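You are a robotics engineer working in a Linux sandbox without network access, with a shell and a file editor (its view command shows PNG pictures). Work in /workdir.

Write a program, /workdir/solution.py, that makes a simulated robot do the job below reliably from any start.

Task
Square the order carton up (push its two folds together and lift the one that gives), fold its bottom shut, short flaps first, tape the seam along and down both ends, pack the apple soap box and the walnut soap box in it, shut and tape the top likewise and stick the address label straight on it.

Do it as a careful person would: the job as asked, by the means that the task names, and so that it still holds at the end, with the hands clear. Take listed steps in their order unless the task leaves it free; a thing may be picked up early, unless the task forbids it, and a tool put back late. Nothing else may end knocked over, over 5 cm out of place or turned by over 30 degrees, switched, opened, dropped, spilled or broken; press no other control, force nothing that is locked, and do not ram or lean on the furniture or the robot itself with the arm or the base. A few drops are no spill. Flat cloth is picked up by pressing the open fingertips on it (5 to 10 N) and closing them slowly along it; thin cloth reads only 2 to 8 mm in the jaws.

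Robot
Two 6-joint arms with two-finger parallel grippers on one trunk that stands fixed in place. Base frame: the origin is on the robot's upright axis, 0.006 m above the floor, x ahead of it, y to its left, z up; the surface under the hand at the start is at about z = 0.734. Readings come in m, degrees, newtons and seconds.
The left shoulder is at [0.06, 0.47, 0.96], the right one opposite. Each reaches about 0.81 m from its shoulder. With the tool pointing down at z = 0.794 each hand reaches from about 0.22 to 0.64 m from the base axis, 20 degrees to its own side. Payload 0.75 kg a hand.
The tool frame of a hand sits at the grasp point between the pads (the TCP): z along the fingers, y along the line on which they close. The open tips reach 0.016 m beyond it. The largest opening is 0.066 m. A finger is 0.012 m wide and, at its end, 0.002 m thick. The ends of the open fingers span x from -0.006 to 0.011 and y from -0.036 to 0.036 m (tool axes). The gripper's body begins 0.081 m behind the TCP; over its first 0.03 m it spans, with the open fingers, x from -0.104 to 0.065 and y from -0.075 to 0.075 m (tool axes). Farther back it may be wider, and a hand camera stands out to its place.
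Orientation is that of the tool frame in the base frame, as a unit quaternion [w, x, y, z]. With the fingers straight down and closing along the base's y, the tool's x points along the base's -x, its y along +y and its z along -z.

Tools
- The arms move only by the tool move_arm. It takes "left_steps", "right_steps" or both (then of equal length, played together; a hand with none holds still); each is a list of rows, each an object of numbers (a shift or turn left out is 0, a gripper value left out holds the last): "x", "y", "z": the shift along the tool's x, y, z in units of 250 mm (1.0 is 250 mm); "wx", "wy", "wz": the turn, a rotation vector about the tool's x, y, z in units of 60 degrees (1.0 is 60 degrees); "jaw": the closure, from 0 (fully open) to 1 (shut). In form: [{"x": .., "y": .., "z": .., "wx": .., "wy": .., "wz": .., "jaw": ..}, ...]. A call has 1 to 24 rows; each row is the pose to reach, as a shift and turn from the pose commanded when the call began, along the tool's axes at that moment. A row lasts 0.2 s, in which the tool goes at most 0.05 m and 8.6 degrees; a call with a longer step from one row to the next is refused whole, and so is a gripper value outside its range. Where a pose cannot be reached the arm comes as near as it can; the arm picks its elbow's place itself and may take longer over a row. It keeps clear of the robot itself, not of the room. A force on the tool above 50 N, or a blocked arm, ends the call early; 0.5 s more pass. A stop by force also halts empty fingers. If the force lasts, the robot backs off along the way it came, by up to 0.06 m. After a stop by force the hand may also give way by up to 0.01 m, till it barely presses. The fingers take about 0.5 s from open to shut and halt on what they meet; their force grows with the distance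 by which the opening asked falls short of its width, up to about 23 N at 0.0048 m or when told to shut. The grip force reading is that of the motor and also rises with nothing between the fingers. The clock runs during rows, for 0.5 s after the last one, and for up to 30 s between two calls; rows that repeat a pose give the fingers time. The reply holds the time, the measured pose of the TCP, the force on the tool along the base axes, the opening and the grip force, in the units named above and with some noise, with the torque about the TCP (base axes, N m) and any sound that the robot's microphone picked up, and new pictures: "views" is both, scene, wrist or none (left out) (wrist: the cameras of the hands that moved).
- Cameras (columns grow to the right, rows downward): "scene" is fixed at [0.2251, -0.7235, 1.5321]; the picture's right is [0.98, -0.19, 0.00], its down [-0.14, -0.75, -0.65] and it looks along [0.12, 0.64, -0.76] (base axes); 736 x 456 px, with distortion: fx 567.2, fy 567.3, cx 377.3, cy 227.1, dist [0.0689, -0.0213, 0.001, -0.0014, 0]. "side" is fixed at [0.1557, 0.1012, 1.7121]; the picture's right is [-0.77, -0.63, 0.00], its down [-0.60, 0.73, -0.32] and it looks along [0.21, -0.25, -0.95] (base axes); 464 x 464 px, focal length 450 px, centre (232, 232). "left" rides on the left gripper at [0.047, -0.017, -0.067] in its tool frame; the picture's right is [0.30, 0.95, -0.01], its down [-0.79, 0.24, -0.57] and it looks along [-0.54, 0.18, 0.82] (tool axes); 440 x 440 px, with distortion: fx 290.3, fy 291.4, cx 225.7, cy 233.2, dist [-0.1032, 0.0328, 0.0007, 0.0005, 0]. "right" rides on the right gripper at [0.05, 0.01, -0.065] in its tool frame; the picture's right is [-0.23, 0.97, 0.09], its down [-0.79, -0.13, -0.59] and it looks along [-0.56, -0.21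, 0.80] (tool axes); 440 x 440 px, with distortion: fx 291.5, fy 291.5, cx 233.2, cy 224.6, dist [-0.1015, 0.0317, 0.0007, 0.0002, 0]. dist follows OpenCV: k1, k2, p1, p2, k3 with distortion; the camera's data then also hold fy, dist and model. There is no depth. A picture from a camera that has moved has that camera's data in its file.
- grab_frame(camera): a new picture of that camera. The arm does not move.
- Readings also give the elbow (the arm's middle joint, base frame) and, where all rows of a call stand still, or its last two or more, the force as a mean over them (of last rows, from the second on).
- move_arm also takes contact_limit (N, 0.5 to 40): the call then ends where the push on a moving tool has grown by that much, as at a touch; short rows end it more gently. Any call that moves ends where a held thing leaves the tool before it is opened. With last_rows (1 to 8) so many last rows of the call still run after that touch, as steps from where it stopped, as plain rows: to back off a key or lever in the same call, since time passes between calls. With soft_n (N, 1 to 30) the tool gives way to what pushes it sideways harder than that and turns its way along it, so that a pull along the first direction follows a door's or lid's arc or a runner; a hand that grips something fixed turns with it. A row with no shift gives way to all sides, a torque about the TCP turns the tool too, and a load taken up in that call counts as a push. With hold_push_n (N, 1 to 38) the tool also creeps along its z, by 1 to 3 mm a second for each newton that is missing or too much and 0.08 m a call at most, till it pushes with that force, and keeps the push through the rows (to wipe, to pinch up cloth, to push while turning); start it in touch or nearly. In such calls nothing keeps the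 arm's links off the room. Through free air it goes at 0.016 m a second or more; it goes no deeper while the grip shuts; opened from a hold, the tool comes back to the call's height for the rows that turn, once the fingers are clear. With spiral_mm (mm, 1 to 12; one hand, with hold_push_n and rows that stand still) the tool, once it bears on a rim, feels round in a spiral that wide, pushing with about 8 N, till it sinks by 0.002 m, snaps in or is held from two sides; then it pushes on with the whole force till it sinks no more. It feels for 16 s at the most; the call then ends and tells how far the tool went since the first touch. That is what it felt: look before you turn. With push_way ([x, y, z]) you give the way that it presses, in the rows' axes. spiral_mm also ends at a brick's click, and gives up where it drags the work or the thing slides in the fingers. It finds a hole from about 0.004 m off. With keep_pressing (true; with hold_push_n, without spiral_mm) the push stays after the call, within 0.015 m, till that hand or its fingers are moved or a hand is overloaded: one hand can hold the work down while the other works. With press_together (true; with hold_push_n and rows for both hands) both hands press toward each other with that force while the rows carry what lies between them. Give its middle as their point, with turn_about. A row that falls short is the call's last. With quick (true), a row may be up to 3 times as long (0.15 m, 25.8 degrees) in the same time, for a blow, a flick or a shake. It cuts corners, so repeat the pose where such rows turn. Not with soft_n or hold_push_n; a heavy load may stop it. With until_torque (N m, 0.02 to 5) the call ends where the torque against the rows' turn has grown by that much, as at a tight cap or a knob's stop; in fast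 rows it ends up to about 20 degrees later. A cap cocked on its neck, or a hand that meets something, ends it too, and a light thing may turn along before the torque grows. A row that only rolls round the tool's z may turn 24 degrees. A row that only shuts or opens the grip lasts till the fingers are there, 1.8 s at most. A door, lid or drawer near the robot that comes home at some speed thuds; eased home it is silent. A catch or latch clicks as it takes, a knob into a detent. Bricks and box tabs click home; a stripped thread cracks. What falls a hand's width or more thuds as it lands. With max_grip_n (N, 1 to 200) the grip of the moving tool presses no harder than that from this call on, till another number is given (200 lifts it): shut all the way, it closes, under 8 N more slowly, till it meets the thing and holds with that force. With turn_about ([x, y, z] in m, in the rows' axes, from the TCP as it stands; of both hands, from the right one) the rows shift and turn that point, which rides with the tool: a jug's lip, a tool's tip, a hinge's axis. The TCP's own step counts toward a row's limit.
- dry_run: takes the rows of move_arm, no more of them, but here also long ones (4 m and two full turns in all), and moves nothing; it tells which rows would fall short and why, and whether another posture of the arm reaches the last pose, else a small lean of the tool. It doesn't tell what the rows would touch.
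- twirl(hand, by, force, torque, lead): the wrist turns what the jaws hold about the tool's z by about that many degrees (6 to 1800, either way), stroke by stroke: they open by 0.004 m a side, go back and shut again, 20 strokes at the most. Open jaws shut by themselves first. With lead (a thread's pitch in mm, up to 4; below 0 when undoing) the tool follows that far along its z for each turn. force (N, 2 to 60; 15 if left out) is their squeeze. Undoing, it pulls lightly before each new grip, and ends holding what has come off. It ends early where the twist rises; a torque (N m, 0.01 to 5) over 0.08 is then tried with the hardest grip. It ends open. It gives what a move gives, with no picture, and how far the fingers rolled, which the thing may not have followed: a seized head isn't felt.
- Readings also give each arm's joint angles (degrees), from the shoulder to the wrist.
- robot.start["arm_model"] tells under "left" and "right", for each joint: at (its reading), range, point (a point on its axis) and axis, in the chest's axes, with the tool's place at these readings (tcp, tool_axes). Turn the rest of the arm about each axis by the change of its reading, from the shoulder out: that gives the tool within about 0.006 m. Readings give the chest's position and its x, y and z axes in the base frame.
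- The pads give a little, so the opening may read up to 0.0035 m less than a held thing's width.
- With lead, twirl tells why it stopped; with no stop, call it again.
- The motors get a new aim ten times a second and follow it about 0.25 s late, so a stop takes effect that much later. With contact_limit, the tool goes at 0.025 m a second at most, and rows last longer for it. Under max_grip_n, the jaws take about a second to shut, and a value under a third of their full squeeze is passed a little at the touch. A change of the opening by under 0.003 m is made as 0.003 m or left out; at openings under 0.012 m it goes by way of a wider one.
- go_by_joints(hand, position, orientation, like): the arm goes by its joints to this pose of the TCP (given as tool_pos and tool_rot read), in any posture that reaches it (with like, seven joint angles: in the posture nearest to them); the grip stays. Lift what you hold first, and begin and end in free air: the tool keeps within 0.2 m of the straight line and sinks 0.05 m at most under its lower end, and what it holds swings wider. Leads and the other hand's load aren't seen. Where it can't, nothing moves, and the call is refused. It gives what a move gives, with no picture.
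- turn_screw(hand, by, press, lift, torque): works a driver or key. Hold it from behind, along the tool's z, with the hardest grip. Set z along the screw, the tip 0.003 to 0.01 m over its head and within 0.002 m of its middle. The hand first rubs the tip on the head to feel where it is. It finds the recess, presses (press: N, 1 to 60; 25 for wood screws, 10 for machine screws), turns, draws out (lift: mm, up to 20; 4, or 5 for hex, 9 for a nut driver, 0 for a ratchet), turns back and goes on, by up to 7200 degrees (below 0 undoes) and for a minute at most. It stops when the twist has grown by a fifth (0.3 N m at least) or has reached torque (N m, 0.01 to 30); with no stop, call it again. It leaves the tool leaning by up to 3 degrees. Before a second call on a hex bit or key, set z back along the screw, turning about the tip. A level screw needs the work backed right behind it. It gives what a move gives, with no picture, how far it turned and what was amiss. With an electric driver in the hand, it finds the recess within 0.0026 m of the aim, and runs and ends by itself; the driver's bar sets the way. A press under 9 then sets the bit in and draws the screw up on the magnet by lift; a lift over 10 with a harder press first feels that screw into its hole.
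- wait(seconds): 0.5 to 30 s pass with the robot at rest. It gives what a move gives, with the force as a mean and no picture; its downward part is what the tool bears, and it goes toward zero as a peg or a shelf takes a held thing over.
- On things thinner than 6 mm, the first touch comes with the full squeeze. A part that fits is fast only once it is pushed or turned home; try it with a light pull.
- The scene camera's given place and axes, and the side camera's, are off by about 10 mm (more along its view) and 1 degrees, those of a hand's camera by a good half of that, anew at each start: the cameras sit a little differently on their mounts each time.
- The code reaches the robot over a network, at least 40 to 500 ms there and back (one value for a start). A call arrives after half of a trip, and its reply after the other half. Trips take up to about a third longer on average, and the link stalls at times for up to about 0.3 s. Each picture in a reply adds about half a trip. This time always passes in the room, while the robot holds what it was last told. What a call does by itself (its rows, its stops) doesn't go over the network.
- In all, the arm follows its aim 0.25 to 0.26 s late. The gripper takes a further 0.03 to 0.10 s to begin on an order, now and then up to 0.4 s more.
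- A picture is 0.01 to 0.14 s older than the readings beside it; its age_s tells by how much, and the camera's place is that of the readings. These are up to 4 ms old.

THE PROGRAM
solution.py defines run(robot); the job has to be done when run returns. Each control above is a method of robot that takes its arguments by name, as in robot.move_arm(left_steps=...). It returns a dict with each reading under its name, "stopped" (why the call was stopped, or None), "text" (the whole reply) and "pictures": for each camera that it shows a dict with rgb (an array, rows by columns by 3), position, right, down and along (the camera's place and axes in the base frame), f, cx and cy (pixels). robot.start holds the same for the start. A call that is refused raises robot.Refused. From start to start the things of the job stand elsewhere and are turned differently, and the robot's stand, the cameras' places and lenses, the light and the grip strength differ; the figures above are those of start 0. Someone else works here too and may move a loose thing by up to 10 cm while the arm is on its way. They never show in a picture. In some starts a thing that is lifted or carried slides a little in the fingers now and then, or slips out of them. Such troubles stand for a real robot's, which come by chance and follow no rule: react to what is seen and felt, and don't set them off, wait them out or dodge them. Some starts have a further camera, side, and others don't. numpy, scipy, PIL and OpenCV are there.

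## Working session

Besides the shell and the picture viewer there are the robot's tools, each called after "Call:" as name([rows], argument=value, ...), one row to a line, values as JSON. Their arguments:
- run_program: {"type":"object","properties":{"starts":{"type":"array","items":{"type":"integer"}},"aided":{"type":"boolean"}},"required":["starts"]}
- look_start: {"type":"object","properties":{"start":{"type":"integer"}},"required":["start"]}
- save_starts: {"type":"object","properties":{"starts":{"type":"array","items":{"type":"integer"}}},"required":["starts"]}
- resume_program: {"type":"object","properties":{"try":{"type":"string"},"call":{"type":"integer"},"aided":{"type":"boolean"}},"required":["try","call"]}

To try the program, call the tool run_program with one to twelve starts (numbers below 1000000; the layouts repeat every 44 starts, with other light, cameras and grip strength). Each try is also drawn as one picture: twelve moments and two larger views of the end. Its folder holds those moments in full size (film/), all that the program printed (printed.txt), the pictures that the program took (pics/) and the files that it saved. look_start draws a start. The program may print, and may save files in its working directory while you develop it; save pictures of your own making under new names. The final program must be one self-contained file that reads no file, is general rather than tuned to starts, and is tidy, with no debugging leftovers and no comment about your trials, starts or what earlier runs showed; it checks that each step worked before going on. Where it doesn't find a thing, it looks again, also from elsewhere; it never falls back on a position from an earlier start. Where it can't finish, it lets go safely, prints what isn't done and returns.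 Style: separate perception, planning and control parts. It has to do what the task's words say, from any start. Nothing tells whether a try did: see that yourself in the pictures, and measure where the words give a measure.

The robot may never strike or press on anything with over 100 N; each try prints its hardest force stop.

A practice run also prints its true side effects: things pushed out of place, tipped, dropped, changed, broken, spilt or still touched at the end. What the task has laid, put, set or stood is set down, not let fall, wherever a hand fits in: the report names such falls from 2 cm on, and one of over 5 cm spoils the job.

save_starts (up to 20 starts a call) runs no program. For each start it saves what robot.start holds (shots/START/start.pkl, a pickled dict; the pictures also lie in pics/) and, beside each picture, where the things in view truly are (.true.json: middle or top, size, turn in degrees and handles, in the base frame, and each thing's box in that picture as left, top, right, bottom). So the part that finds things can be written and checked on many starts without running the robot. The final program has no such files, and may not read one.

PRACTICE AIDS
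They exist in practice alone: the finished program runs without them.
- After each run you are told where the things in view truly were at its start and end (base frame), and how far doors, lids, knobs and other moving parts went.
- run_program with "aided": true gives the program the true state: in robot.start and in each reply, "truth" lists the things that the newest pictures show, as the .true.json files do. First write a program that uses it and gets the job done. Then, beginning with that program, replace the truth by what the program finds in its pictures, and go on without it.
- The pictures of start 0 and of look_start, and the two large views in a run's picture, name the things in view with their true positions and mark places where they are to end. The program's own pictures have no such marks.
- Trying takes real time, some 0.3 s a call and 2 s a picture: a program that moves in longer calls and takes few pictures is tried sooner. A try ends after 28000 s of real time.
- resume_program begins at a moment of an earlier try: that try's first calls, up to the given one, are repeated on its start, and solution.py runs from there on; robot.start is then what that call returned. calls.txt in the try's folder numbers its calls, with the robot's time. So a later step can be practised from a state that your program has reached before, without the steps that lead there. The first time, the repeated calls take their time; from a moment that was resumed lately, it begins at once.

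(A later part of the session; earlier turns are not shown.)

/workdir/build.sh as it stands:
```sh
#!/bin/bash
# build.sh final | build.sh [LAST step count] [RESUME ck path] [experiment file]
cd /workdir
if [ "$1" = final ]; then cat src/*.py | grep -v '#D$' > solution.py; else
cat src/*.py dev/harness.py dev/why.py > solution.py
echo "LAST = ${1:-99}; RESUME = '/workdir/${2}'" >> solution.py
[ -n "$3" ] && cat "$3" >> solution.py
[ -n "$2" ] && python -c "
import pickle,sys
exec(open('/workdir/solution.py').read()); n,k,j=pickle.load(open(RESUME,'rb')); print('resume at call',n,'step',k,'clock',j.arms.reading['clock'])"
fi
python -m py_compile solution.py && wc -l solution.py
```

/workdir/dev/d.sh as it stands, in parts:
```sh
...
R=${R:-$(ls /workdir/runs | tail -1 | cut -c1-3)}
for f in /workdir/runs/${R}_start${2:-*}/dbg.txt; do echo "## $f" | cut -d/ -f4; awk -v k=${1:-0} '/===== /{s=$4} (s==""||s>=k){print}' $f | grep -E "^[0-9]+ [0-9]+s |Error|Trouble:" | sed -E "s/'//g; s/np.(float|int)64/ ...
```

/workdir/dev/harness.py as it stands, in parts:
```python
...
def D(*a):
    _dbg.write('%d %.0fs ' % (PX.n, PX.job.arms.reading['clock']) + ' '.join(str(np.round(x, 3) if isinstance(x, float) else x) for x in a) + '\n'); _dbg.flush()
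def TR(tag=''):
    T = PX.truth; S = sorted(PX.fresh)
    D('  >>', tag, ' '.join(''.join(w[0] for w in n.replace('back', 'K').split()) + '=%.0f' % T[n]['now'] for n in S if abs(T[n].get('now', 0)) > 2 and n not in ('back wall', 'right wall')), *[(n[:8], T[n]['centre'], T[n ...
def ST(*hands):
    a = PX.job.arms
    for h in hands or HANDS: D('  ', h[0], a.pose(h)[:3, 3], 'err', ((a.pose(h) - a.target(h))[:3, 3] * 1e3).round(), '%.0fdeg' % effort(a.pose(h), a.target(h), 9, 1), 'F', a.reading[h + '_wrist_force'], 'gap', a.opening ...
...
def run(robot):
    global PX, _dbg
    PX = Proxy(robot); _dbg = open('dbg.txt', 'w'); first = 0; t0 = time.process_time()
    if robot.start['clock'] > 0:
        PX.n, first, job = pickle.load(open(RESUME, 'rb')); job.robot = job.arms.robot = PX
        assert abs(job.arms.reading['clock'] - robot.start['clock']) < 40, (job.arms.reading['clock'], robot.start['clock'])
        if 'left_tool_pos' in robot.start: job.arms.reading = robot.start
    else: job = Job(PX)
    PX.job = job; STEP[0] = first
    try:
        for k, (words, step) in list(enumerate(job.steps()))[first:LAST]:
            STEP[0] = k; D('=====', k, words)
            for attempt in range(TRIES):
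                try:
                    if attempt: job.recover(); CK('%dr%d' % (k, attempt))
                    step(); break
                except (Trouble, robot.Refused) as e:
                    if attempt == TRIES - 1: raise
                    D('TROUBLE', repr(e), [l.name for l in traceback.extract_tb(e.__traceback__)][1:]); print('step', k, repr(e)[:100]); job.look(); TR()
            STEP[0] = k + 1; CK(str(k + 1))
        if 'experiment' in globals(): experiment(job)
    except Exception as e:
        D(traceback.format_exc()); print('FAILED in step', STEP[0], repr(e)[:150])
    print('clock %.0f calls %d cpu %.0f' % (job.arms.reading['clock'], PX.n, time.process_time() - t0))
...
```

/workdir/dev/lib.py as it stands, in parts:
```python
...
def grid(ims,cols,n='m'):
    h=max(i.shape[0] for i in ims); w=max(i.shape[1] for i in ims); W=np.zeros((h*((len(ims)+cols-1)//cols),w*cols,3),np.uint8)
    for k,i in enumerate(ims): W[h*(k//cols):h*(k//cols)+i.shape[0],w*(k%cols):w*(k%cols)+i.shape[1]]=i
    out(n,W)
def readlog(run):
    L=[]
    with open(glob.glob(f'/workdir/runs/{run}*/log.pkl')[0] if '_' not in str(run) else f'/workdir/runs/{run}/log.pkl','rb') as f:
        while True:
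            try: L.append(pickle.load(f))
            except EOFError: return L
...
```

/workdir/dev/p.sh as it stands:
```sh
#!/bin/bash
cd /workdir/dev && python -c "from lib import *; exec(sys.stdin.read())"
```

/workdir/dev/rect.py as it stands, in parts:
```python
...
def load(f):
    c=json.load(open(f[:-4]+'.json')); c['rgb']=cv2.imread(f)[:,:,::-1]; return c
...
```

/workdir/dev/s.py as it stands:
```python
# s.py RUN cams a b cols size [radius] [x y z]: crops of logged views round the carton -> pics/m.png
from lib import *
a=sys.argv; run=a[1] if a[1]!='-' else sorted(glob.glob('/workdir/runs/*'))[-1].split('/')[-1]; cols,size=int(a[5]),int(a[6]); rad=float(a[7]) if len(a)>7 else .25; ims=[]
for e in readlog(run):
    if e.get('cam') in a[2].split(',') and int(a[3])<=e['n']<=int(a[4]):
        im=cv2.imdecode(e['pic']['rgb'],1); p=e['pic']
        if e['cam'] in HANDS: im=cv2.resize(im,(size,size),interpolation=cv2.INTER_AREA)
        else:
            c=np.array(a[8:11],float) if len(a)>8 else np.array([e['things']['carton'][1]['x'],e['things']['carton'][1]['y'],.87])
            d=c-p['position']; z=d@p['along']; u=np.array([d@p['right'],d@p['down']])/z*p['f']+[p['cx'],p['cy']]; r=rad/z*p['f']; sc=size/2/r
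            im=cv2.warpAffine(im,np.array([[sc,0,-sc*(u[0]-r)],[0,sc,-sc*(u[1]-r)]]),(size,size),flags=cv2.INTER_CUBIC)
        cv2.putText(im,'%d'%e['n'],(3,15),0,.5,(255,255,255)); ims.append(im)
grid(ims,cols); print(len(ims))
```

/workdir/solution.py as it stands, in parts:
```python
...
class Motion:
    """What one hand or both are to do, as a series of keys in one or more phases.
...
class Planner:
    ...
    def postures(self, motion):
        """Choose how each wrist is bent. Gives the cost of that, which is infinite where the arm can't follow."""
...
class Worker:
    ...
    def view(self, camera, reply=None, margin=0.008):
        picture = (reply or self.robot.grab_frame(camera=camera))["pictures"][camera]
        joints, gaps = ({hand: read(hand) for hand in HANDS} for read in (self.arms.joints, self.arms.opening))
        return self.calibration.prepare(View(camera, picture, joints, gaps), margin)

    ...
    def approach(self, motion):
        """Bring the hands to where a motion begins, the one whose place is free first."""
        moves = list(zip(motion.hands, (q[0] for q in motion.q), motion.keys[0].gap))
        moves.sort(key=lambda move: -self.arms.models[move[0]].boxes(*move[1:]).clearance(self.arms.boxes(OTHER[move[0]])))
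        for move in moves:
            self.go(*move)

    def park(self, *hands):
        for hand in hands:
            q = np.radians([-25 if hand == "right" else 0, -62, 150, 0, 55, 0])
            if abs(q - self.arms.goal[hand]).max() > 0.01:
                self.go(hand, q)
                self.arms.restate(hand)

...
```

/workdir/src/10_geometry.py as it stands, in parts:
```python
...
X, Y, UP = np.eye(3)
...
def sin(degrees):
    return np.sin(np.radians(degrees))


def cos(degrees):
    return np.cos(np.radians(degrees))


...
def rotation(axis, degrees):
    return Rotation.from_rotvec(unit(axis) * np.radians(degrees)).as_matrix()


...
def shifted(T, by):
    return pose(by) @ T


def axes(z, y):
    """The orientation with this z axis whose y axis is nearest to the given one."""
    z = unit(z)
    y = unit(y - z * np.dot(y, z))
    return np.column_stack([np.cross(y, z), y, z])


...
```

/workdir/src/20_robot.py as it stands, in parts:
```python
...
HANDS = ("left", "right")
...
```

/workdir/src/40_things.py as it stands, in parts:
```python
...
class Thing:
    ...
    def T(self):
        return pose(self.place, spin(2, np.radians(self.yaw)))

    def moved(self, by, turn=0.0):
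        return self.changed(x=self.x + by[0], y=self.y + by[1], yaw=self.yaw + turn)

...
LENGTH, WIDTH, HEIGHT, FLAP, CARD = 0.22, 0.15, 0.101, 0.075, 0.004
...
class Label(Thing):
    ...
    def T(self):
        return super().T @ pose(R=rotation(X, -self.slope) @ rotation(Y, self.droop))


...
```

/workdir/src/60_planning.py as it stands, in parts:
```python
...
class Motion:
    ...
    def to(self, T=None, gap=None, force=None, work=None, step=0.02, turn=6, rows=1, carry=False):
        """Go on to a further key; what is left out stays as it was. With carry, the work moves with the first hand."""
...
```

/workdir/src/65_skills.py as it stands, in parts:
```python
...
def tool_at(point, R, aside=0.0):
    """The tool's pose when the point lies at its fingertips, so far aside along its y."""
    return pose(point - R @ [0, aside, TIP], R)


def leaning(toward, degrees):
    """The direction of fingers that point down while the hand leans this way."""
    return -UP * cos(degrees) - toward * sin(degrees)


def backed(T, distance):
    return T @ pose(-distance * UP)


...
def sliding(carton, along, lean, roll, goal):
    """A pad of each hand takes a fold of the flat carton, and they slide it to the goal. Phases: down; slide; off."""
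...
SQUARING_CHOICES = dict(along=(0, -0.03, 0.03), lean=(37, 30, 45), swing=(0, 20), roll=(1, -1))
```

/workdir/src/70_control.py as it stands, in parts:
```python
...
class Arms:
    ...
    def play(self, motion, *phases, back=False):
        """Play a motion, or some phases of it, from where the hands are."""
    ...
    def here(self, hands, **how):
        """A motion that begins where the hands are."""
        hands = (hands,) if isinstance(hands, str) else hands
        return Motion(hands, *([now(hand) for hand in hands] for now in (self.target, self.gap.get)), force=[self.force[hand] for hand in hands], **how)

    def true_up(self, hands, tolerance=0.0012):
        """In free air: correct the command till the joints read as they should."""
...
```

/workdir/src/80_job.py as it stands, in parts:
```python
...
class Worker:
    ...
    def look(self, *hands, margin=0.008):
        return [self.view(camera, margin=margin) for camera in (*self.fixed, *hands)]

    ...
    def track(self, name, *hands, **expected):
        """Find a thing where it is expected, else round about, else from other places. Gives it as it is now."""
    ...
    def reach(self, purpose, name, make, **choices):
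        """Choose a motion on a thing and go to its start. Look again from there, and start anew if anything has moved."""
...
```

```bash
cd /workdir && cat > /tmp/x2.py <<'EOF'
def experiment(job):
    m0 = job.reach("square the carton up", "carton", squaring, **SQUARING_CHOICES)
    carton = job.things["carton"]; c = m0.choice; along, lean, swing, roll = c['along'], c['lean'], c['swing'], c['roll']
    job.arms.play(m0, 0); job.arms.true_up(HANDS, 0.0008); job.arms.play(m0, 1); ST(); job.look(); TR()
    u, v = carton.T[:3, :2].T
    stopped = carton.moved(-0.005 * u)
    out, foot, until = rotation(UP, swing) @ -u, stopped.place + along * v, lean + 46 - 0.4 * swing
    stop = tool_at(foot - (LENGTH / 2 + 0.003) * u + 0.001 * UP, axes(leaning(out, lean), roll * out))
    def key(corner, slope, hard=1.0, away=0 * UP):
        fold = foot + (LENGTH / 2 + WIDTH * cos(corner)) * u + (CARD + WIDTH * sin(corner)) * UP
        toward = -cos(slope) * u - sin(slope) * UP
        right = backed(tool_at(fold - 0.003 * toward, axes(leaning(u, 23 - slope), -u), 0.0125), -0.0235)
        push = 2.5 / sin(corner - slope) * toward
        down = 4 * (not away.any())
        return dict(T=[shifted(stop, away), right], force=[-0.6 * hard * (push @ u) * u * bool(down) - down * UP, hard * push])
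    def go(tag, *keys, **how):
        m = job.arms.here(HANDS)
        for k in keys: m.to(**k, step=0.008, turn=3, **how)
        job.arms.play(m); D('--', tag); ST(); job.look('left'); TR()
    go('a', key(50, 5), key(63, 25), key(until, 44))
    go('s52', key(until, 52))
    go('s60', key(until, 60))
    go('unload', key(until, 60, away=0.001 * UP), rows=3)
    go('back5', key(until, 60, away=0.002 * UP - 0.005 * u), rows=3)
    A = 0.002 * UP - 0.015 * u
    go('back15', key(until, 60, away=A), rows=3)
    for s in (56, 52, 48, 44, 40, 36):
        go('s%d' % s, key(until, s, away=A), rows=3)
EOF
./build.sh 2 runs/071_start9/ck_sq0.pkl /tmp/x2.py; cat dev/t.sh; cat dev/s.sh
```

```text
resume at call 145 step 2 clock 313.7
2668 solution.py
#!/bin/bash
# t.sh RUN fromcall tocall [regex] [width]: compact dbg lines in a call range
d=$(ls -d /workdir/runs/${1} | tail -1)
awk -v a=$2 -v b=$3 '$1+0>=a && $1+0<=b' $d/dbg.txt | grep -E "${4:-.}" | grep -v '>>  *$' | sed -E "s/'table': [0-9.]+,? ?//; s/'(cost|below|taped)': [-0-9.]+,? ?//g; s/'(x|y|yaw|corner|flap[0-3])': //g; s/np.(float|int)64//g; s/['{},]//g; s/\(order ca //; s/ +/ /g; s/\[ /[/g; s/([ [(-])0\./\1./g; s/\. / /g; s/\.\]/]/g; s/^([0-9]+) [0-9]+s/\1/" | cut -c1-${5:-170}
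#!/bin/bash
cd /workdir/dev && python s.py "$@"
```

Call:
resume_program(try="071_start9", call=145, aided=true)

```text
start 9: the program ran to its end; ended at 395 s after 65 calls; force stops 0; side effects: order box back is still touched; order box left is still touched; picture: runs/075_start9/film.png
truly, at the start (base frame, m): order carton middle [0.3, -0.119, 0.746], turned -89.0 degrees; apple soap box middle [0.318, 0.194, 0.759], turned -1.0 degrees; order carton inside top [0.255, -0.119, 0.822], turned -89.0 degrees; walnut soap box middle [0.387, 0.096, 0.759], turned -13.0 degrees; address label middle [0.518, 0.086, 0.819], turned -118.0 degrees; order carton left wall middle [0.299, -0.083, 0.752], turned to 2.0 degrees (shut 90.0, open 0.0); order carton back wall middle [0.302, -0.268, 0.755], turned to 178.0 degrees (shut 90.0, open 0.0); order carton left top flap middle [0.384, -0.082, 0.752], turned to 0.0 degrees (shut 90.0, open 0.0); order carton front top flap middle [0.388, -0.117, 0.746], turned to 0.0 degrees (shut 90.0, open 0.0); label feeder middle [0.541, 0.073, 0.781], turned -118.0 degrees; order carton back top flap middle [0.391, -0.267, 0.755], turned to 0.0 degrees (shut 90.0, open 0.0); order carton left bottom flap middle [0.214, -0.085, 0.752], turned to 0.0 degrees (shut 90.0, open 0.0); order carton front bottom flap middle [0.211, -0.12, 0.746], turned to 0.0 degrees (shut 90.0, open 0.0); order carton back bottom flap middle [0.213, -0.27, 0.755], turned to 0.0 degrees (shut 90.0, open 0.0); order carton right wall middle [0.303, -0.304, 0.748], turned to 2.0 degrees (shut 90.0, open 0.0); order carton right top flap middle [0.388, -0.302, 0.748], turned to -0.0 degrees (shut 90.0, open 0.0)
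truly, at the end (base frame, m): order carton middle [0.351, -0.147, 0.746], turned -86.0 degrees; apple soap box middle [0.32, 0.311, 0.759], turned -1.0 degrees; walnut soap box middle [0.439, 0.313, 0.759], turned -13.0 degrees; address label middle [0.518, 0.086, 0.819], turned -118.0 degrees; order carton left wall middle [0.345, -0.062, 0.819], turned to 69.2 degrees (shut 90.0, open 0.0); order carton right wall middle [0.36, -0.285, 0.817], turned to 69.2 degrees (shut 90.0, open 0.0); order carton left bottom flap middle [0.26, -0.068, 0.819], turned to 0.0 degrees (shut 90.0, open 0.0); order carton left top flap middle [0.43, -0.057, 0.819], turned to 0.0 degrees (shut 90.0, open 0.0); order carton right bottom flap middle [0.275, -0.291, 0.817], turned to 0.0 degrees (shut 90.0, open 0.0); order carton right top flap middle [0.445, -0.28, 0.817], turned to -0.0 degrees (shut 90.0, open 0.0); order carton back wall middle [0.354, -0.201, 0.89], turned to 110.8 degrees (shut 90.0, open 0.0); order carton front bottom flap middle [0.262, -0.153, 0.746], turned to 0.2 degrees (shut 90.0, open 0.0); order carton back bottom flap middle [0.266, -0.206, 0.89], turned to 0.0 degrees (shut 90.0, open 0.0); order carton back top flap middle [0.443, -0.195, 0.89], turned to 0.0 degrees (shut 90.0, open 0.0); order carton front top flap middle [0.439, -0.141, 0.746], turned to 0.0 degrees (shut 90.0, open 0.0); label feeder middle [0.541, 0.073, 0.781], turned -118.0 degrees
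truly, parts that move: order carton left wall turns from 90 (shut) to 0 (open) degrees: 2 at the start, 2 to 74.4 on the way, 69.2 at the end; order carton back wall turns from 90 (shut) to 0 (open) degrees: 178 at the start, 105.6 to 178 on the way, 110.8 at the end; order carton left top flap turns from 90 (shut) to 0 (open) degrees: 0 at the start, 0 to 0 on the way, 0 at the end; order carton front top flap turns from 90 (shut) to 0 (open) degrees: 0 at the start, 0 to 0 on the way, 0 at the end; order carton back top flap turns from 90 (shut) to 0 (open) degrees: 0 at the start, 0 to 0 on the way, 0 at the end; order carton left bottom flap turns from 90 (shut) to 0 (open) degrees: 0 at the start, 0 to 0 on the way, 0 at the end; order carton front bottom flap turns from 90 (shut) to 0 (open) degrees: 0 at the start, 0 to 0.2 on the way, 0.2 at the end; order carton back bottom flap turns from 90 (shut) to 0 (open) degrees: 0 at the start, 0 to 0 on the way, 0 at the end
clock 393 calls 210 cpu 3
```

```bash
cd /workdir && dev/t.sh 075_start9 145 160 'square|see' 200; dev/t.sh 075_start9 150 300 ' [lr] \[|>>|--' 120 | sed 's/ gap.*//' | tr '\n' ' ' | sed -E 's/[0-9]+ --/\n/g; s/ [0-9]{3} / /g'
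```

```text
145 square the carton up along: 0 lean: 30 swing: 0 roll: 1 2.084
151 see carton .352 -.17 -85.1 23.9 -2.0 2.1 -.5 .0 agr [(.71 106) (.84 217) (.85 11) (.54 22)] res 1.00 err [-1  -1] -.1
160 l [.34 -.043 .758] err [- 2 1] 0deg F [-3.3 8.3 15.6] r [.37 -.398 .829] err [-2 1 -] 1deg F [3.2 -3.6 -2.3] >> lw=38 [.352 -.161 .746] -86.0 0) 
 a l [.34 -.043 .758] err [-1 2 2] 0deg F [-2.3 7.9 14.0] r [.367 -.328 .89 ] err [2 -1 -] 1deg F [-3.0 -6.7 5.2] >> lw=74 [.353 -.162 .746] -85.0 0) 
 s52 l [.34 -.043 .758] err [-1 2 1] 0deg F [-2.2 6.7 12.5] r [.367 -.326 .893] err [2 1 ] 1deg F [-2.9 -7.9 9.0] >> lw=74 [.353 -.162 .746] -85.0 0) 
 s60 l [.34 -.043 .757] err [-1 2 1] 0deg F [-.6 7.9 12.3] r [.367 -.327 .895] err [2  -] 2deg F [-2.4 -9.5 14.2] >> lw=74 [.353 -.162 .746] -85.0 0) 
 unload l [.339 -.043 .756] err [-1 2 -1] 0deg F [-.7 1.8 2.4] r [.368 -.327 .895] err [2 1 -] 1deg F [-2.7 -9.3 14.7] >> lw=74 [.353 -.162 .746] -85.0 0) 
 back5 l [.339 -.038 .756] err [-2 2 -2] 0deg F [4.6 -7.5 -5.8] r [.367 -.326 .894] err [2 1 -1] 1deg F [-2.2 -7.8 11.5] >> lw=73 [.353 -.157 .746] -85.0 0) 
 back15 l [.338 -.028 .757] err [-1 2 -2] 0deg F [5.2 -6.4 -6.1] r [.365 -.323 .892] err [- 5 -3] 2deg F [-1.9 -5.1 6.3] >> lw=70 [.352 -.147 .746] -86.0 0) 
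 s56 l [.339 -.027 .756] err [- 3 -2] 0deg F [4.5 -5.3 -5.1] r [.362 -.322 .89 ] err [-3 5 -3] 2deg F [5.6 1.1 3.9] >> lw=70 [.351 -.147 .746] -86.0 0) 
 s52 l [.339 -.027 .756] err [- 3 -2] 0deg F [5.0 -4.9 -5.4] r [.362 -.322 .89 ] err [-3 5 -3] 2deg F [4.1 .3 3.5] >> lw=70 [.351 -.147 .746] -86.0 0) 
 s48 l [.339 -.027 .756] err [- 3 -2] 0deg F [4.2 -5.0 -4.7] r [.362 -.323 .888] err [-4 4 -3] 1deg F [5.1 1.7 .9] >> lw=69 [.351 -.147 .746] -86.0 0) 
 s44 l [.339 -.027 .756] err [- 3 -2] 0deg F [4.1 -4.6 -5.6] r [.362 -.323 .887] err [-3 4 -3] 1deg F [5.0 2.5 .7] >> lw=70 [.351 -.147 .746] -86.0 0) 
 s40 l [.339 -.027 .756] err [- 3 -2] 0deg F [4.2 -6.3 -5.0] r [.363 -.323 .886] err [-3 4 -3] 1deg F [5.0 2.8 .6] >> lw=69 [.351 -.147 .746] -86.0 0) 
 s36 l [.339 -.027 .756] err [- 3 -2] 0deg F [4.4 -5.5 -6.0] r [.363 -.323 .885] err [-3 4 -3] 1deg F [6.1 1.9 .3] >> lw=69 [.351 -.147 .746] -86.0 0) 
```

```bash
cd /workdir && python - <<'EOF'
import json,glob
f=glob.glob('shots/9/pics/*scene.true.json')[0]
d=json.load(open(f))
for t in (d if isinstance(d,list) else d.get('things',d)):
    if 'wall' in t['name'] or t['name']=='order carton': print({k:v for k,v in t.items() if k!='box'})
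EOF
cat dev/s.py; grep -n -- '--' runs/075_start9/dbg.txt | cut -c1-30 | tr '\n' ' '
```

```text
{'name': 'order carton', 'centre': [0.3, -0.119, 0.746], 'size': [0.22, 0.101, 0.004], 'yaw': -89.0, 'tilt': 0, 'foot_top_z': [0.744, 0.747]}
{'name': 'order carton left wall', 'centre': [0.299, -0.083, 0.752], 'moves': 'turns', 'axis': [-1.0, -0.02, 0.0], 'pivot': [0.3, -0.158, 0.753], 'now': 2.0, 'shut_open': [90.0, 0.0]}
{'name': 'order carton back wall', 'centre': [0.302, -0.268, 0.755], 'moves': 'turns', 'axis': [-1.0, -0.02, 0.0], 'pivot': [0.304, -0.378, 0.753], 'now': 178.0, 'shut_open': [90.0, 0.0]}
{'name': 'order carton right wall', 'centre': [0.303, -0.304, 0.748], 'moves': 'turns', 'axis': [-1.0, -0.02, 0.0], 'pivot': [0.301, -0.229, 0.747], 'now': 2.0, 'shut_open': [90.0, 0.0]}
# s.py RUN cams a b cols size [radius] [x y z]: crops of logged views round the carton -> pics/m.png
from lib import *
a=sys.argv; run=a[1] if a[1]!='-' else sorted(glob.glob('/workdir/runs/*'))[-1].split('/')[-1]; cols,size=int(a[5]),int(a[6]); rad=float(a[7]) if len(a)>7 else .25; ims=[]
for e in readlog(run):
    if e.get('cam') in a[2].split(',') and int(a[3])<=e['n']<=int(a[4]):
        im=cv2.imdecode(e['pic']['rgb'],1); p=e['pic']
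        if e['cam'] in HANDS: im=cv2.resize(im,(size,size),interpolation=cv2.INTER_AREA)
        else:
            c=np.array(a[8:11],float) if len(a)>8 else np.array([e['things']['carton'][1]['x'],e['things']['carton'][1]['y'],.87])
            d=c-p['position']; z=d@p['along']; u=np.array([d@p['right'],d@p['down']])/z*p['f']+[p['cx'],p['cy']]; r=rad/z*p['f']; sc=size/2/r
            im=cv2.warpAffine(im,np.array([[sc,0,-sc*(u[0]-r)],[0,sc,-sc*(u[1]-r)]]),(size,size),flags=cv2.INTER_CUBIC)
        cv2.putText(im,'%d'%e['n'],(3,15),0,.5,(255,255,255)); ims.append(im)
grid(ims,cols); print(len(ims))
6:163 348s -- a 10:167 352s -- s52 14:171 356s -- s60 18:175 360s -- unload 22:179 364s -- back5 26:183 368s -- back15 30:187 372s -- s56 34:191 376s -- s52 38:195 380s -- s48 42:199 384s -- s44 46:203 389s -- s40 50:207 393s -- s36 
```

```bash
cd /workdir && dev/p.sh <<'EOF'
ims=[]
for e in readlog('075_start9'):
    if e.get('cam')=='left' and 163<=e['n']<=190:
        im=cv2.imdecode(e['pic']['rgb'],1); ims.append(cv2.resize(im[130:300,130:300],(420,420),interpolation=cv2.INTER_CUBIC))
grid([ims[0],ims[3],ims[5]],3)
EOF
```

```text
(no output)
```

View /workdir/pics/m.png

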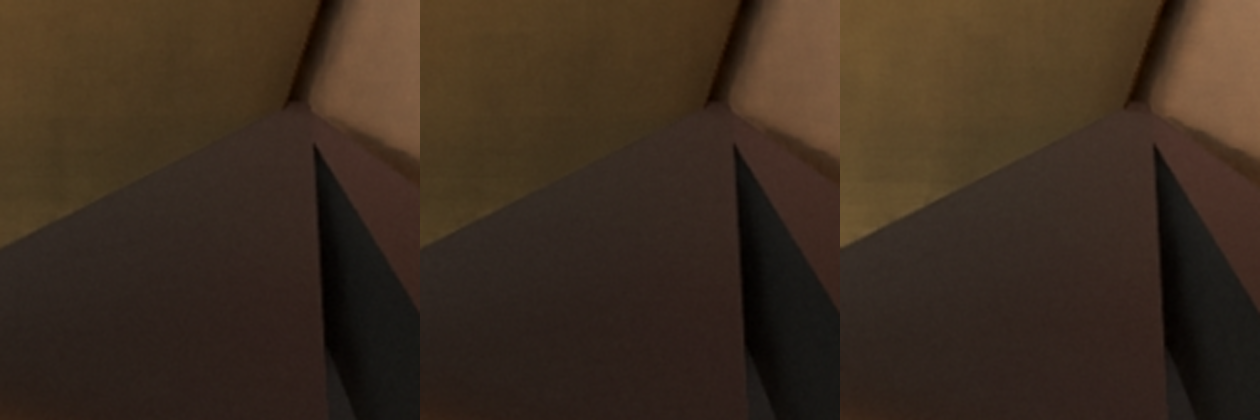

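```bash
cd /workdir && grep -H 'CK 3$' runs/0[67]*/dbg.txt | cut -c1-60; cat > /tmp/x3.py <<'EOF'
def experiment(job):
    job.park('left')
    carton = job.things["carton"]
    u, v = carton.T[:3, :2].T
    def key(corner, slope, hard=1.0, clear=0.0):
        fold = carton.place + (LENGTH / 2 + WIDTH * cos(corner)) * u + (CARD + WIDTH * sin(corner)) * UP
        toward = -cos(slope) * u - sin(slope) * UP
        right = backed(tool_at(fold - (0.003 + clear) * toward, axes(leaning(u, 23 - slope), -u), 0.0125), -0.0235)
        return dict(T=right, force=hard * 2.5 / sin(corner - slope) * toward)
    def go(tag, *keys, **how):
        m = job.arms.here('right')
        for k in keys: m.to(**k, step=0.006, turn=3, **how)
        job.arms.play(m); D('--', tag); ST('right'); job.view('scene'); TR()
    m = Motion('right', gap=0, **key(carton.corner, 66, 0, 0.04)); job.planner.postures(m); job.approach(m); job.arms.true_up(['right'])
    go('touch', key(carton.corner, 66, 0))
    c = carton.corner + 22
    go('a', key(carton.corner + 10, 66, 0.5), key(c, 66))
    for s in (62, 58, 54, 50, 46, 42, 38):
        go('s%d' % s, key(c, s), rows=3)
EOF
sed -i 's|PX.n, first, job = pickle.load(open(RESUME, .rb.))|PX.n, first, job = next(c for c in (pickle.load(open(f, "rb")) for f in sorted(glob.glob(RESUME))) if abs(c[2].arms.reading["clock"] - robot.start["clock"]) < 40 and ("*" not in RESUME or ("_start" + os.getcwd().split("_start")[-1] + "/") in c[2].__dict__.setdefault("_f", "") or True) and True)|' /dev/null
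python - <<'EOF'
import re
p='/workdir/dev/harness.py'; s=open(p).read()
s=s.replace("pickle.load(open(RESUME, 'rb')); job.robot", "pickle.load(open(RESUME.replace('@', os.getcwd().split('_start')[-1]), 'rb')); job.robot")
open(p,'w').write(s)
p='/workdir/build.sh'; s=open(p).read()
s=s.replace("exec(open('/workdir/solution.py').read()); n,k,j=pickle.load(open(RESUME,'rb')); print('resume at call',n,'step',k,'clock',j.arms.reading['clock'])\"", "exec(open('/workdir/solution.py').read())\nfor f in sorted(glob.glob(RESUME.replace('@','*'))): n,k,j=pickle.load(open(f,'rb')); print(f.split('/')[-2],'resume at call',n,'step',k,'clock',j.arms.reading['clock'])\"")
open(p,'w').write(s)
EOF
./build.sh 3 runs/070_start@/ck_3.pkl /tmp/x3.py
```

```text
runs/069_start24/dbg.txt:134 225s CK 3
runs/069_start27/dbg.txt:149 239s CK 3
runs/070_start2/dbg.txt:259 403s CK 3
runs/070_start21/dbg.txt:173 332s CK 3
runs/070_start27/dbg.txt:197 296s CK 3
runs/070_start6/dbg.txt:193 321s CK 3
runs/071_start27/dbg.txt:168 265s CK 3
070_start2 resume at call 259 step 3 clock 403.2
070_start21 resume at call 173 step 3 clock 331.5
070_start27 resume at call 197 step 3 clock 296.2
070_start6 resume at call 193 step 3 clock 321.1
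2659 solution.pysed: couldn't edit /dev/null: not a regular file
```

Call:
resume_program(try="070_start21", call=173, aided=true)

```text
start 21: the program ran to its end; ended at 369 s after 24 calls; force stops 0; side effects: order box right is still touched; picture: runs/076_start21/film.png
truly, at the start (base frame, m): order carton middle [0.362, -0.169, 0.732], turned -95.0 degrees; apple soap box middle [0.376, 0.055, 0.745], turned 170.0 degrees; order carton inside top [0.317, -0.165, 0.809], turned -95.0 degrees; walnut soap box middle [0.313, 0.167, 0.745], turned -44.0 degrees; address label middle [0.587, 0.05, 0.806], turned -86.0 degrees; order carton back wall middle [0.349, -0.318, 0.741], turned to 178.0 degrees (shut 90.0, open 0.0); order carton back top flap middle [0.438, -0.326, 0.741], turned to 0.0 degrees (shut 90.0, open 0.0); order carton front top flap middle [0.45, -0.176, 0.732], turned to 0.0 degrees (shut 90.0, open 0.0); order carton left wall middle [0.364, -0.134, 0.739], turned to 2.0 degrees (shut 90.0, open 0.0); order carton left top flap middle [0.449, -0.141, 0.739], turned to 0.0 degrees (shut 90.0, open 0.0); order carton back bottom flap middle [0.261, -0.311, 0.741], turned to 0.0 degrees (shut 90.0, open 0.0); order carton front bottom flap middle [0.273, -0.162, 0.732], turned to 0.0 degrees (shut 90.0, open 0.0); order carton left bottom flap middle [0.28, -0.127, 0.739], turned to 0.0 degrees (shut 90.0, open 0.0); carton leaflet middle [0.722, -0.31, 0.863], turned -92.0 degrees; label feeder middle [0.613, 0.051, 0.768], turned -86.0 degrees; red tape gun middle [0.392, -0.602, 0.759], turned -18.0 degrees
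truly, at the end (base frame, m): order carton middle [0.361, -0.199, 0.732], turned -95.0 degrees; apple soap box middle [0.52, 0.271, 0.745], turned 125.0 degrees; order carton inside top [0.316, -0.195, 0.809], turned -95.0 degrees; walnut soap box middle [0.322, 0.309, 0.745], turned -43.0 degrees; address label middle [0.587, 0.05, 0.806], turned -86.0 degrees; order carton right wall middle [0.354, -0.277, 0.802], turned to 116.5 degrees (shut 90.0, open 0.0); order carton right bottom flap middle [0.27, -0.27, 0.802], turned to -0.0 degrees (shut 90.0, open 0.0); order carton right top flap middle [0.439, -0.284, 0.802], turned to -0.0 degrees (shut 90.0, open 0.0); order carton back wall middle [0.367, -0.132, 0.87], turned to 63.5 degrees (shut 90.0, open 0.0); order carton back bottom flap middle [0.278, -0.125, 0.87], turned to 0.0 degrees (shut 90.0, open 0.0); order carton back top flap middle [0.455, -0.14, 0.87], turned to 0.0 degrees (shut 90.0, open 0.0); order carton front bottom flap middle [0.272, -0.192, 0.732], turned to 0.0 degrees (shut 90.0, open 0.0); order carton front top flap middle [0.449, -0.207, 0.732], turned to 0.0 degrees (shut 90.0, open 0.0); order carton left wall middle [0.373, -0.054, 0.8], turned to 116.5 degrees (shut 90.0, open 0.0); order carton left bottom flap middle [0.289, -0.047, 0.8], turned to 0.0 degrees (shut 90.0, open 0.0); order carton left top flap middle [0.458, -0.062, 0.8], turned to 0.0 degrees (shut 90.0, open 0.0)
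truly, parts that move: order carton back wall turns from 90 (shut) to 0 (open) degrees: 178 at the start, 45 to 178 on the way, 63.5 at the end; order carton back top flap turns from 90 (shut) to 0 (open) degrees: 0 at the start, 0 to 0 on the way, 0 at the end; order carton front top flap turns from 90 (shut) to 0 (open) degrees: 0 at the start, 0 to 0 on the way, 0 at the end; order carton left wall turns from 90 (shut) to 0 (open) degrees: 2 at the start, 2 to 135 on the way, 116.5 at the end; order carton left top flap turns from 90 (shut) to 0 (open) degrees: 0 at the start, 0 to 0 on the way, 0 at the end; order carton back bottom flap turns from 90 (shut) to 0 (open) degrees: 0 at the start, 0 to 0 on the way, 0 at the end; order carton front bottom flap turns from 90 (shut) to 0 (open) degrees: 0 at the start, 0 to 0 on the way, 0 at the end; order carton left bottom flap turns from 90 (shut) to 0 (open) degrees: 0 at the start, 0 to 0 on the way, 0 at the end
clock 368 calls 197 cpu 1
```

```bash
cd /workdir && cat > dev/u.sh <<'EOF'
#!/bin/bash
# u.sh RUN from: one line per '--' tag
/workdir/dev/t.sh $1 $2 9999 ' [lr] \[|>>|--|rror|!' 120 | sed 's/ gap.*//' | tr '\n' ' ' | sed -E 's/[0-9]+ --/\n/g; s/ [0-9]{3} / /g'; echo
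EOF
chmod +x dev/u.sh; dev/u.sh 076_start21 170
```

```text
 touch r [.353 -.31 .892] err [2 2 3] 0deg F [-4.4 -4.6 1.6] >> lw=90 [.365 -.192 .732] -94.0 0) 
 a r [.354 -.251 .878] err [-2 5 ] 1deg F [-2.7 -3.2 3.3] >> lw=115 [.361 -.198 .732] -95.0 0) 
 s62 r [.353 -.251 .875] err [-3 6 -1] 1deg F [4.7 5.1 -.9] >> lw=116 [.359 -.201 .732] -95.0 0) 
 s58 r [.354 -.251 .875] err [-2 5 -] 1deg F [4.7 6.4 .0] >> lw=116 [.36 -.201 .732] -95.0 0) 
 s54 r [.354 -.251 .873] err [-2 6 -1] 1deg F [5.0 5.1 .3] >> lw=116 [.36 -.2 .732] -95.0 0) 
 s50 r [.354 -.25 .872] err [-2 7 -1] 1deg F [4.2 3.8 .4] >> lw=117 [.36 -.2 .732] -95.0 0) 
 s46 r [.355 -.25 .871] err [-1 7 -1] 1deg F [4.6 5.2 -1.9] >> lw=117 [.361 -.2 .732] -95.0 0) 
 s42 r [.354 -.252 .871] err [-2 5 ] 1deg F [5.0 4.4 -2.3] >> lw=116 [.361 -.2 .732] -95.0 0) 
 s38 r [.354 -.251 .869] err [-2 5 -] 1deg F [4.2 3.8 -1.9] >> lw=116 [.361 -.199 .732] -95.0 0) 
```

```bash
cd /workdir && cat > /tmp/x3.py <<'EOF'
def experiment(job):
    job.park('left')
    carton = job.things["carton"]
    u, v = carton.T[:3, :2].T
    def key(corner, slope, hard=1.0, clear=0.0):
        fold = carton.place + (LENGTH / 2 + WIDTH * cos(corner)) * u + (CARD + WIDTH * sin(corner)) * UP
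        toward = -cos(slope) * u - sin(slope) * UP
        right = backed(tool_at(fold - (0.003 + clear) * toward, axes(leaning(u, 23 - slope), -u), 0.0125), -0.0235)
        return dict(T=right, force=hard * np.interp(corner, (24, 70), (0.3, 2)) / sin(corner - slope) * toward)
    def go(tag, *keys, **how):
        m = job.arms.here('right')
        for k in keys: m.to(**k, step=0.006, turn=3, **how)
        job.arms.play(m); D('--', tag); ST('right'); job.look(); TR()
    m = Motion('right', gap=0, **key(carton.corner, -8, 0, 0.03)); job.planner.postures(m); job.approach(m); job.arms.true_up(['right'])
    go('touch', key(carton.corner, -8, 0))
    for c in (32, 40, 48, 56, 64, 72, 82, 95):
        go('c%d' % c, key(c, c - 30), rows=3)
EOF
./build.sh 2 runs/071_start@/ck_sq0.pkl /tmp/x3.py
```

```text
071_start19 resume at call 145 step 2 clock 245.2
071_start27 resume at call 137 step 2 clock 222.3
071_start6 resume at call 159 step 2 clock 267.6
071_start9 resume at call 145 step 2 clock 313.7
2657 solution.py
```

Call:
resume_program(try="071_start9", call=145, aided=true)

```text
start 9: the program ran to its end; ended at 359 s after 31 calls; force stops 0; side effects: none; picture: runs/077_start9/film.png
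truly, at the start (base frame, m): order carton middle [0.3, -0.119, 0.746], turned -89.0 degrees; apple soap box middle [0.318, 0.194, 0.759], turned -1.0 degrees; order carton inside top [0.255, -0.119, 0.822], turned -89.0 degrees; walnut soap box middle [0.387, 0.096, 0.759], turned -13.0 degrees; address label middle [0.518, 0.086, 0.819], turned -118.0 degrees; order carton left wall middle [0.299, -0.083, 0.752], turned to 2.0 degrees (shut 90.0, open 0.0); order carton back wall middle [0.302, -0.268, 0.755], turned to 178.0 degrees (shut 90.0, open 0.0); order carton left top flap middle [0.384, -0.082, 0.752], turned to 0.0 degrees (shut 90.0, open 0.0); order carton front top flap middle [0.388, -0.117, 0.746], turned to 0.0 degrees (shut 90.0, open 0.0); label feeder middle [0.541, 0.073, 0.781], turned -118.0 degrees; order carton back top flap middle [0.391, -0.267, 0.755], turned to 0.0 degrees (shut 90.0, open 0.0); order carton left bottom flap middle [0.214, -0.085, 0.752], turned to 0.0 degrees (shut 90.0, open 0.0); order carton front bottom flap middle [0.211, -0.12, 0.746], turned to 0.0 degrees (shut 90.0, open 0.0); order carton back bottom flap middle [0.213, -0.27, 0.755], turned to 0.0 degrees (shut 90.0, open 0.0); order carton right wall middle [0.303, -0.304, 0.748], turned to 2.0 degrees (shut 90.0, open 0.0); order carton right top flap middle [0.388, -0.302, 0.748], turned to -0.0 degrees (shut 90.0, open 0.0)
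truly, at the end (base frame, m): order carton middle [0.352, -0.157, 0.746], turned -86.0 degrees; apple soap box middle [0.32, 0.311, 0.759], turned -1.0 degrees; order carton inside top [0.308, -0.16, 0.822], turned -86.0 degrees; walnut soap box middle [0.439, 0.313, 0.759], turned -13.0 degrees; address label middle [0.518, 0.086, 0.819], turned -118.0 degrees; order carton back wall middle [0.363, -0.293, 0.812], turned to 155.4 degrees (shut 90.0, open 0.0); order carton back bottom flap middle [0.274, -0.3, 0.812], turned to 0.0 degrees (shut 90.0, open 0.0); order carton back top flap middle [0.451, -0.286, 0.812], turned to 0.0 degrees (shut 90.0, open 0.0); order carton right wall middle [0.366, -0.335, 0.777], turned to 24.6 degrees (shut 90.0, open 0.0); order carton right bottom flap middle [0.281, -0.342, 0.777], turned to 0.0 degrees (shut 90.0, open 0.0); order carton right top flap middle [0.451, -0.329, 0.777], turned to -0.0 degrees (shut 90.0, open 0.0); order carton left wall middle [0.349, -0.114, 0.78], turned to 24.6 degrees (shut 90.0, open 0.0); order carton front bottom flap middle [0.264, -0.164, 0.746], turned to 0.2 degrees (shut 90.0, open 0.0); order carton front top flap middle [0.441, -0.15, 0.746], turned to 0.0 degrees (shut 90.0, open 0.0); order carton left bottom flap middle [0.264, -0.121, 0.78], turned to 0.0 degrees (shut 90.0, open 0.0); order carton left top flap middle [0.434, -0.108, 0.78], turned to 0.0 degrees (shut 90.0, open 0.0)
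truly, parts that move: order carton left wall turns from 90 (shut) to 0 (open) degrees: 2 at the start, 2 to 24.6 on the way, 24.6 at the end; order carton back wall turns from 90 (shut) to 0 (open) degrees: 178 at the start, 155.4 to 178 on the way, 155.4 at the end; order carton left top flap turns from 90 (shut) to 0 (open) degrees: 0 at the start, 0 to 0 on the way, 0 at the end; order carton front top flap turns from 90 (shut) to 0 (open) degrees: 0 at the start, 0 to 0 on the way, 0 at the end; order carton back top flap turns from 90 (shut) to 0 (open) degrees: 0 at the start, 0 to 0 on the way, 0 at the end; order carton left bottom flap turns from 90 (shut) to 0 (open) degrees: 0 at the start, 0 to 0 on the way, 0 at the end; order carton front bottom flap turns from 90 (shut) to 0 (open) degrees: 0 at the start, 0 to 0.2 on the way, 0.2 at the end; order carton back bottom flap turns from 90 (shut) to 0 (open) degrees: 0 at the start, 0 to 0 on the way, 0 at the end
clock 357 calls 176 cpu 1
```

```bash
cd /workdir && dev/u.sh 077_start9 140
```

```text
 touch r [.371 -.426 .792] err [-3 -2 -1] 1deg F [5.4 -1.6 -3.6] >> lw=24 [.353 -.17 .746] -85.0 0) 
 c32 r [.37 -.418 .812] err [-3  -2] 0deg F [4.6 -1.8 -2.8] >> lw=24 [.353 -.163 .746] -85.0 0) 
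 c40 r [.371 -.405 .831] err [-2 2 -1] 0deg F [-.2 .2 -4.7] >> lw=25 [.352 -.157 .746] -86.0 0) 
 c48 r [.368 -.391 .848] err [-3 3 -1] 0deg F [-.1 .2 -4.9] >> lw=25 [.352 -.157 .746] -86.0 0) 
 c56 r [.368 -.375 .863] err [-3 4 -1] 1deg F [.3 .1 -4.2] >> lw=25 [.352 -.157 .746] -86.0 0) 
 c64 r [.365 -.357 .875] err [-3 5 -2] 1deg F [-4.8 -3.6 .6] >> lw=25 [.352 -.157 .746] -86.0 0) 
 c72 r [.363 -.337 .884] err [-4 5 -3] 1deg F [-4.6 -3.8 -.3] >> lw=25 [.352 -.157 .746] -86.0 0) 
 c82 r [.362 -.313 .892] err [-3 4 -3] 1deg F [-4.0 -4.4 .7] >> lw=25 [.352 -.157 .746] -86.0 0) 
 c95 r [.359 -.281 .897] err [-3 2 -4] 1deg F [-3.9 -4.9 .9] >> lw=25 [.352 -.157 .746] -86.0 0) 
```

```bash
cd /workdir && cat > /tmp/x3.py <<'EOF'
def experiment(job):
    job.park('left')
    carton = job.track("carton")
    u, v = carton.T[:3, :2].T
    def key(corner, hard=1.0, clear=0.0):
        fold = carton.place + (LENGTH / 2 - 0.012 + WIDTH * cos(corner)) * u + (2 * CARD + clear + WIDTH * sin(corner)) * UP
        return dict(T=tool_at(fold, axes(-UP, -u)), force=-hard * 10 * (cos(corner) * u + sin(corner) * UP))
    def go(tag, *keys, **how):
        m = job.arms.here('right')
        for k in keys: m.to(**k, step=0.006, turn=3, **how)
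        job.arms.play(m); D('--', tag); ST('right'); job.view('scene'); TR()
    m = Motion('right', gap=0, **key(carton.corner, 0, 0.03)); job.planner.postures(m); job.approach(m); job.arms.true_up(['right'])
    go('touch', key(carton.corner, 0), key(carton.corner, 0.5))
    for c in (90, 100, 108, 114, 120, 126, 132):
        go('c%d' % c, key(c), rows=3)
EOF
./build.sh 3 runs/070_start@/ck_3.pkl /tmp/x3.py
```

```text
070_start2 resume at call 259 step 3 clock 403.2
070_start21 resume at call 173 step 3 clock 331.5
070_start27 resume at call 197 step 3 clock 296.2
070_start6 resume at call 193 step 3 clock 321.1
2655 solution.py
```

Call:
resume_program(try="070_start21", call=173, aided=true)

```text
start 21: the program ran to its end; ended at 365 s after 23 calls; force stops 0; side effects: order box back is still touched; picture: runs/078_start21/film.png
truly, at the start (base frame, m): order carton middle [0.362, -0.169, 0.732], turned -95.0 degrees; apple soap box middle [0.376, 0.055, 0.745], turned 170.0 degrees; order carton inside top [0.317, -0.165, 0.809], turned -95.0 degrees; walnut soap box middle [0.313, 0.167, 0.745], turned -44.0 degrees; address label middle [0.587, 0.05, 0.806], turned -86.0 degrees; order carton back wall middle [0.349, -0.318, 0.741], turned to 178.0 degrees (shut 90.0, open 0.0); order carton back top flap middle [0.438, -0.326, 0.741], turned to 0.0 degrees (shut 90.0, open 0.0); order carton front top flap middle [0.45, -0.176, 0.732], turned to 0.0 degrees (shut 90.0, open 0.0); order carton left wall middle [0.364, -0.134, 0.739], turned to 2.0 degrees (shut 90.0, open 0.0); order carton left top flap middle [0.449, -0.141, 0.739], turned to 0.0 degrees (shut 90.0, open 0.0); order carton back bottom flap middle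 [0.261, -0.311, 0.741], turned to 0.0 degrees (shut 90.0, open 0.0); order carton front bottom flap middle [0.273, -0.162, 0.732], turned to 0.0 degrees (shut 90.0, open 0.0); order carton left bottom flap middle [0.28, -0.127, 0.739], turned to 0.0 degrees (shut 90.0, open 0.0); carton leaflet middle [0.722, -0.31, 0.863], turned -92.0 degrees; label feeder middle [0.613, 0.051, 0.768], turned -86.0 degrees; red tape gun middle [0.392, -0.602, 0.759], turned -18.0 degrees
truly, at the end (base frame, m): order carton middle [0.368, -0.223, 0.732], turned -94.0 degrees; apple soap box middle [0.52, 0.271, 0.745], turned 125.0 degrees; order carton inside top [0.324, -0.22, 0.809], turned -94.0 degrees; walnut soap box middle [0.322, 0.309, 0.745], turned -43.0 degrees; address label middle [0.587, 0.05, 0.806], turned -86.0 degrees; order carton right wall middle [0.364, -0.281, 0.788], turned to 135.0 degrees (shut 90.0, open 0.0); order carton back wall middle [0.376, -0.117, 0.842], turned to 45.0 degrees (shut 90.0, open 0.0); order carton right bottom flap middle [0.279, -0.275, 0.788], turned to -0.0 degrees (shut 90.0, open 0.0); order carton right top flap middle [0.448, -0.288, 0.788], turned to -0.0 degrees (shut 90.0, open 0.0); order carton back bottom flap middle [0.288, -0.111, 0.842], turned to 0.0 degrees (shut 90.0, open 0.0); order carton back top flap middle [0.465, -0.124, 0.842], turned to 0.0 degrees (shut 90.0, open 0.0); order carton front bottom flap middle [0.28, -0.217, 0.732], turned to 0.0 degrees (shut 90.0, open 0.0); order carton front top flap middle [0.457, -0.23, 0.732], turned to 0.0 degrees (shut 90.0, open 0.0); order carton left wall middle [0.381, -0.059, 0.786], turned to 135.0 degrees (shut 90.0, open 0.0); order carton left bottom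 flap middle [0.296, -0.053, 0.786], turned to 0.0 degrees (shut 90.0, open 0.0); order carton left top flap middle [0.465, -0.066, 0.786], turned to 0.0 degrees (shut 90.0, open 0.0)
truly, parts that move: order carton back wall turns from 90 (shut) to 0 (open) degrees: 178 at the start, 45 to 178 on the way, 45 at the end; order carton back top flap turns from 90 (shut) to 0 (open) degrees: 0 at the start, 0 to 0 on the way, 0 at the end; order carton front top flap turns from 90 (shut) to 0 (open) degrees: 0 at the start, 0 to 0 on the way, 0 at the end; order carton left wall turns from 90 (shut) to 0 (open) degrees: 2 at the start, 2 to 135 on the way, 135 at the end; order carton left top flap turns from 90 (shut) to 0 (open) degrees: 0 at the start, 0 to 0 on the way, 0 at the end; order carton back bottom flap turns from 90 (shut) to 0 (open) degrees: 0 at the start, 0 to 0 on the way, 0 at the end; order carton front bottom flap turns from 90 (shut) to 0 (open) degrees: 0 at the start, 0 to 0 on the way, 0 at the end; order carton left bottom flap turns from 90 (shut) to 0 (open) degrees: 0 at the start, 0 to 0 on the way, 0 at the end
clock 364 calls 196 cpu 1
```

```bash
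cd /workdir && dev/u.sh 078_start21 170
```

```text
 touch r [.353 -.289 .904] err [-1 -1 1] 0deg F [-1.6 -.7 13.2] >> lw=90 [.365 -.192 .732] -94.0 0) 
 c90 r [.353 -.289 .904] err [-1 - 1] 0deg F [2.8 1.7 17.2] >> lw=89 [.365 -.192 .732] -94.0 0) 
 c100 r [.356 -.262 .903] err [- 1 2] 0deg F [-3.7 -.7 12.7] >> lw=100 [.365 -.192 .732] -94.0 0) 
 c108 r [.357 -.243 .898] err [-1  2] 0deg F [-3.4 3.3 14.1] >> lw=108 [.365 -.193 .732] -94.0 0) 
 c114 r [.357 -.24 .883] err [-1 -12 -7] 2deg F [-4.0 -2.0 3.1] >> lw=121 [.362 -.224 .732] -95.0 0) 
 c120 r [.358 -.23 .875] err [-1 -16 -8] 3deg F [-3.8 -3.2 2.5] >> lw=127 [.363 -.227 .732] -95.0 0) 
 c126 r [.36 -.219 .866] err [-1 -18 -8] 3deg F [-4.4 -3.3 2.8] >> lw=132 
 c132 r [.365 -.209 .861] err [3 -20 -3] 3deg F [-4.7 -5.6 13.0] >> lw=135 
```

```bash
cd /workdir
sed -n 1,104p src/20_robot.py | grep -n -i -A22 'HAND_BOX\|def boxes\|^BODY\|^HAND' | head -70; dev/s.sh 075_start9 scene,side 171 174 2 700 0.17 0.35 -0.17 0.9
```

```text
7:HANDS = ("left", "right")
8-OTHER = {"left": "right", "right": "left"}
9-LIMITS = np.radians([[-175, 175], [-104, 70], [2, 178], [-175, 175], [-105, 126], [-175, 175]])
10-STIFFNESS = np.array([68.0, 220, 200, 30, 50, 6])  # N m / rad
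11-FLEX = 0.15  # the joints give by so much more than their readings show
12-UPPER_ARM, FOREARM, HAND_LENGTH = np.array([0.06, 0, 0.3]), 0.3, 0.2
13-TIP = 0.0145  # how far the fingertips reach beyond the TCP
14-OPEN = 0.066
15-
16-LINK_BOXES = (Boxes.spanning((-0.02, 0.02, -0.045, 0.045, 0.08, 0.31), (0, 0.085, -0.055, 0.055, 0.275, 0.325)),
17-              Boxes.spanning((-0.022, 0.022, -0.05, 0.05, -0.02, 0.07), (-0.022, 0.022, -0.022, 0.022, 0.07, 0.2)),
18-              Boxes.spanning((-0.038, 0.02, -0.032, 0.032, -0.1, 0.018)),
19-              Boxes.spanning((-0.038, 0.02, -0.026, 0.026, 0, 0.07)))
20:HAND_BOXES = Boxes.spanning((-0.037, 0.017, -0.018, 0.018, -0.145, -0.1),  # motor
21-                            (-0.017, 0.024, -0.075, 0.075, -0.107, -0.081),  # rail
22-                            (-0.114, -0.062, -0.022, 0.022, -0.145, -0.1),  # block on the back
23-                            (-0.07, -0.03, -0.015, 0.015, -0.143, -0.12),  # its bracket
24-                            (0.024, 0.065, -0.028, 0.028, -0.09, -0.055))  # camera
25-FINGER_BOXES = Boxes.spanning((-0.03, 0.03, 0.01, 0.036, -0.081, -0.04), (-0.023, 0.023, 0.006, 0.025, -0.04, -0.022),
26-                              (-0.016, 0.016, 0.003, 0.016, -0.022, -0.004), (-0.009, 0.009, 0, 0.006, -0.004, TIP))
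27-STAND = Boxes.spanning((-0.3, 0.195, -0.58, 0.58, 0.795, 0.835), (-0.3, -0.17, -0.05, 0.05, 0.83, 1.7),
28-                       (-0.05, 0.125, 0.405, 0.535, 0.83, 0.96), (-0.05, 0.125, -0.535, -0.405, 0.83, 0.96))
29-
30-
31-def finger_boxes(gap, tips=True):
32-    finger = FINGER_BOXES[:4 if tips else 2].at(pose(np.multiply.outer(gap, Y / 2)))
33-    return finger + finger.at(np.diag([-1.0, -1, 1, 1]))
34-
35-
36-def finger_wedges(gap):
37-    """The corners of a snug hull round each finger, in the tool's frame."""
38-    return np.array([[(x * wide + 0.0015, s * (gap / 2 + y), z) for wide, ys, z in
39-                      ((0.0055, (-0.002, 0.005), TIP + 0.003), (0.036, (0.005, 0.04), -0.055)) for x in (-1, 1) for y in ys]
40-                     for s in (-1, 1)])
41-
42-
--
98:    def boxes(self, q, gap, tips=True, load=Boxes()):
99-        """The arm as boxes; load is what it carries, in the tool's frame."""
100-        F = self.links(q)
101:        boxes = (HAND_BOXES + finger_boxes(gap, tips) + load).at(F[..., 4, :, :])
102-        for i, link in enumerate(LINK_BOXES):
103-            boxes = boxes + link.at(F[..., i, :, :])
104-        return boxes
2
```

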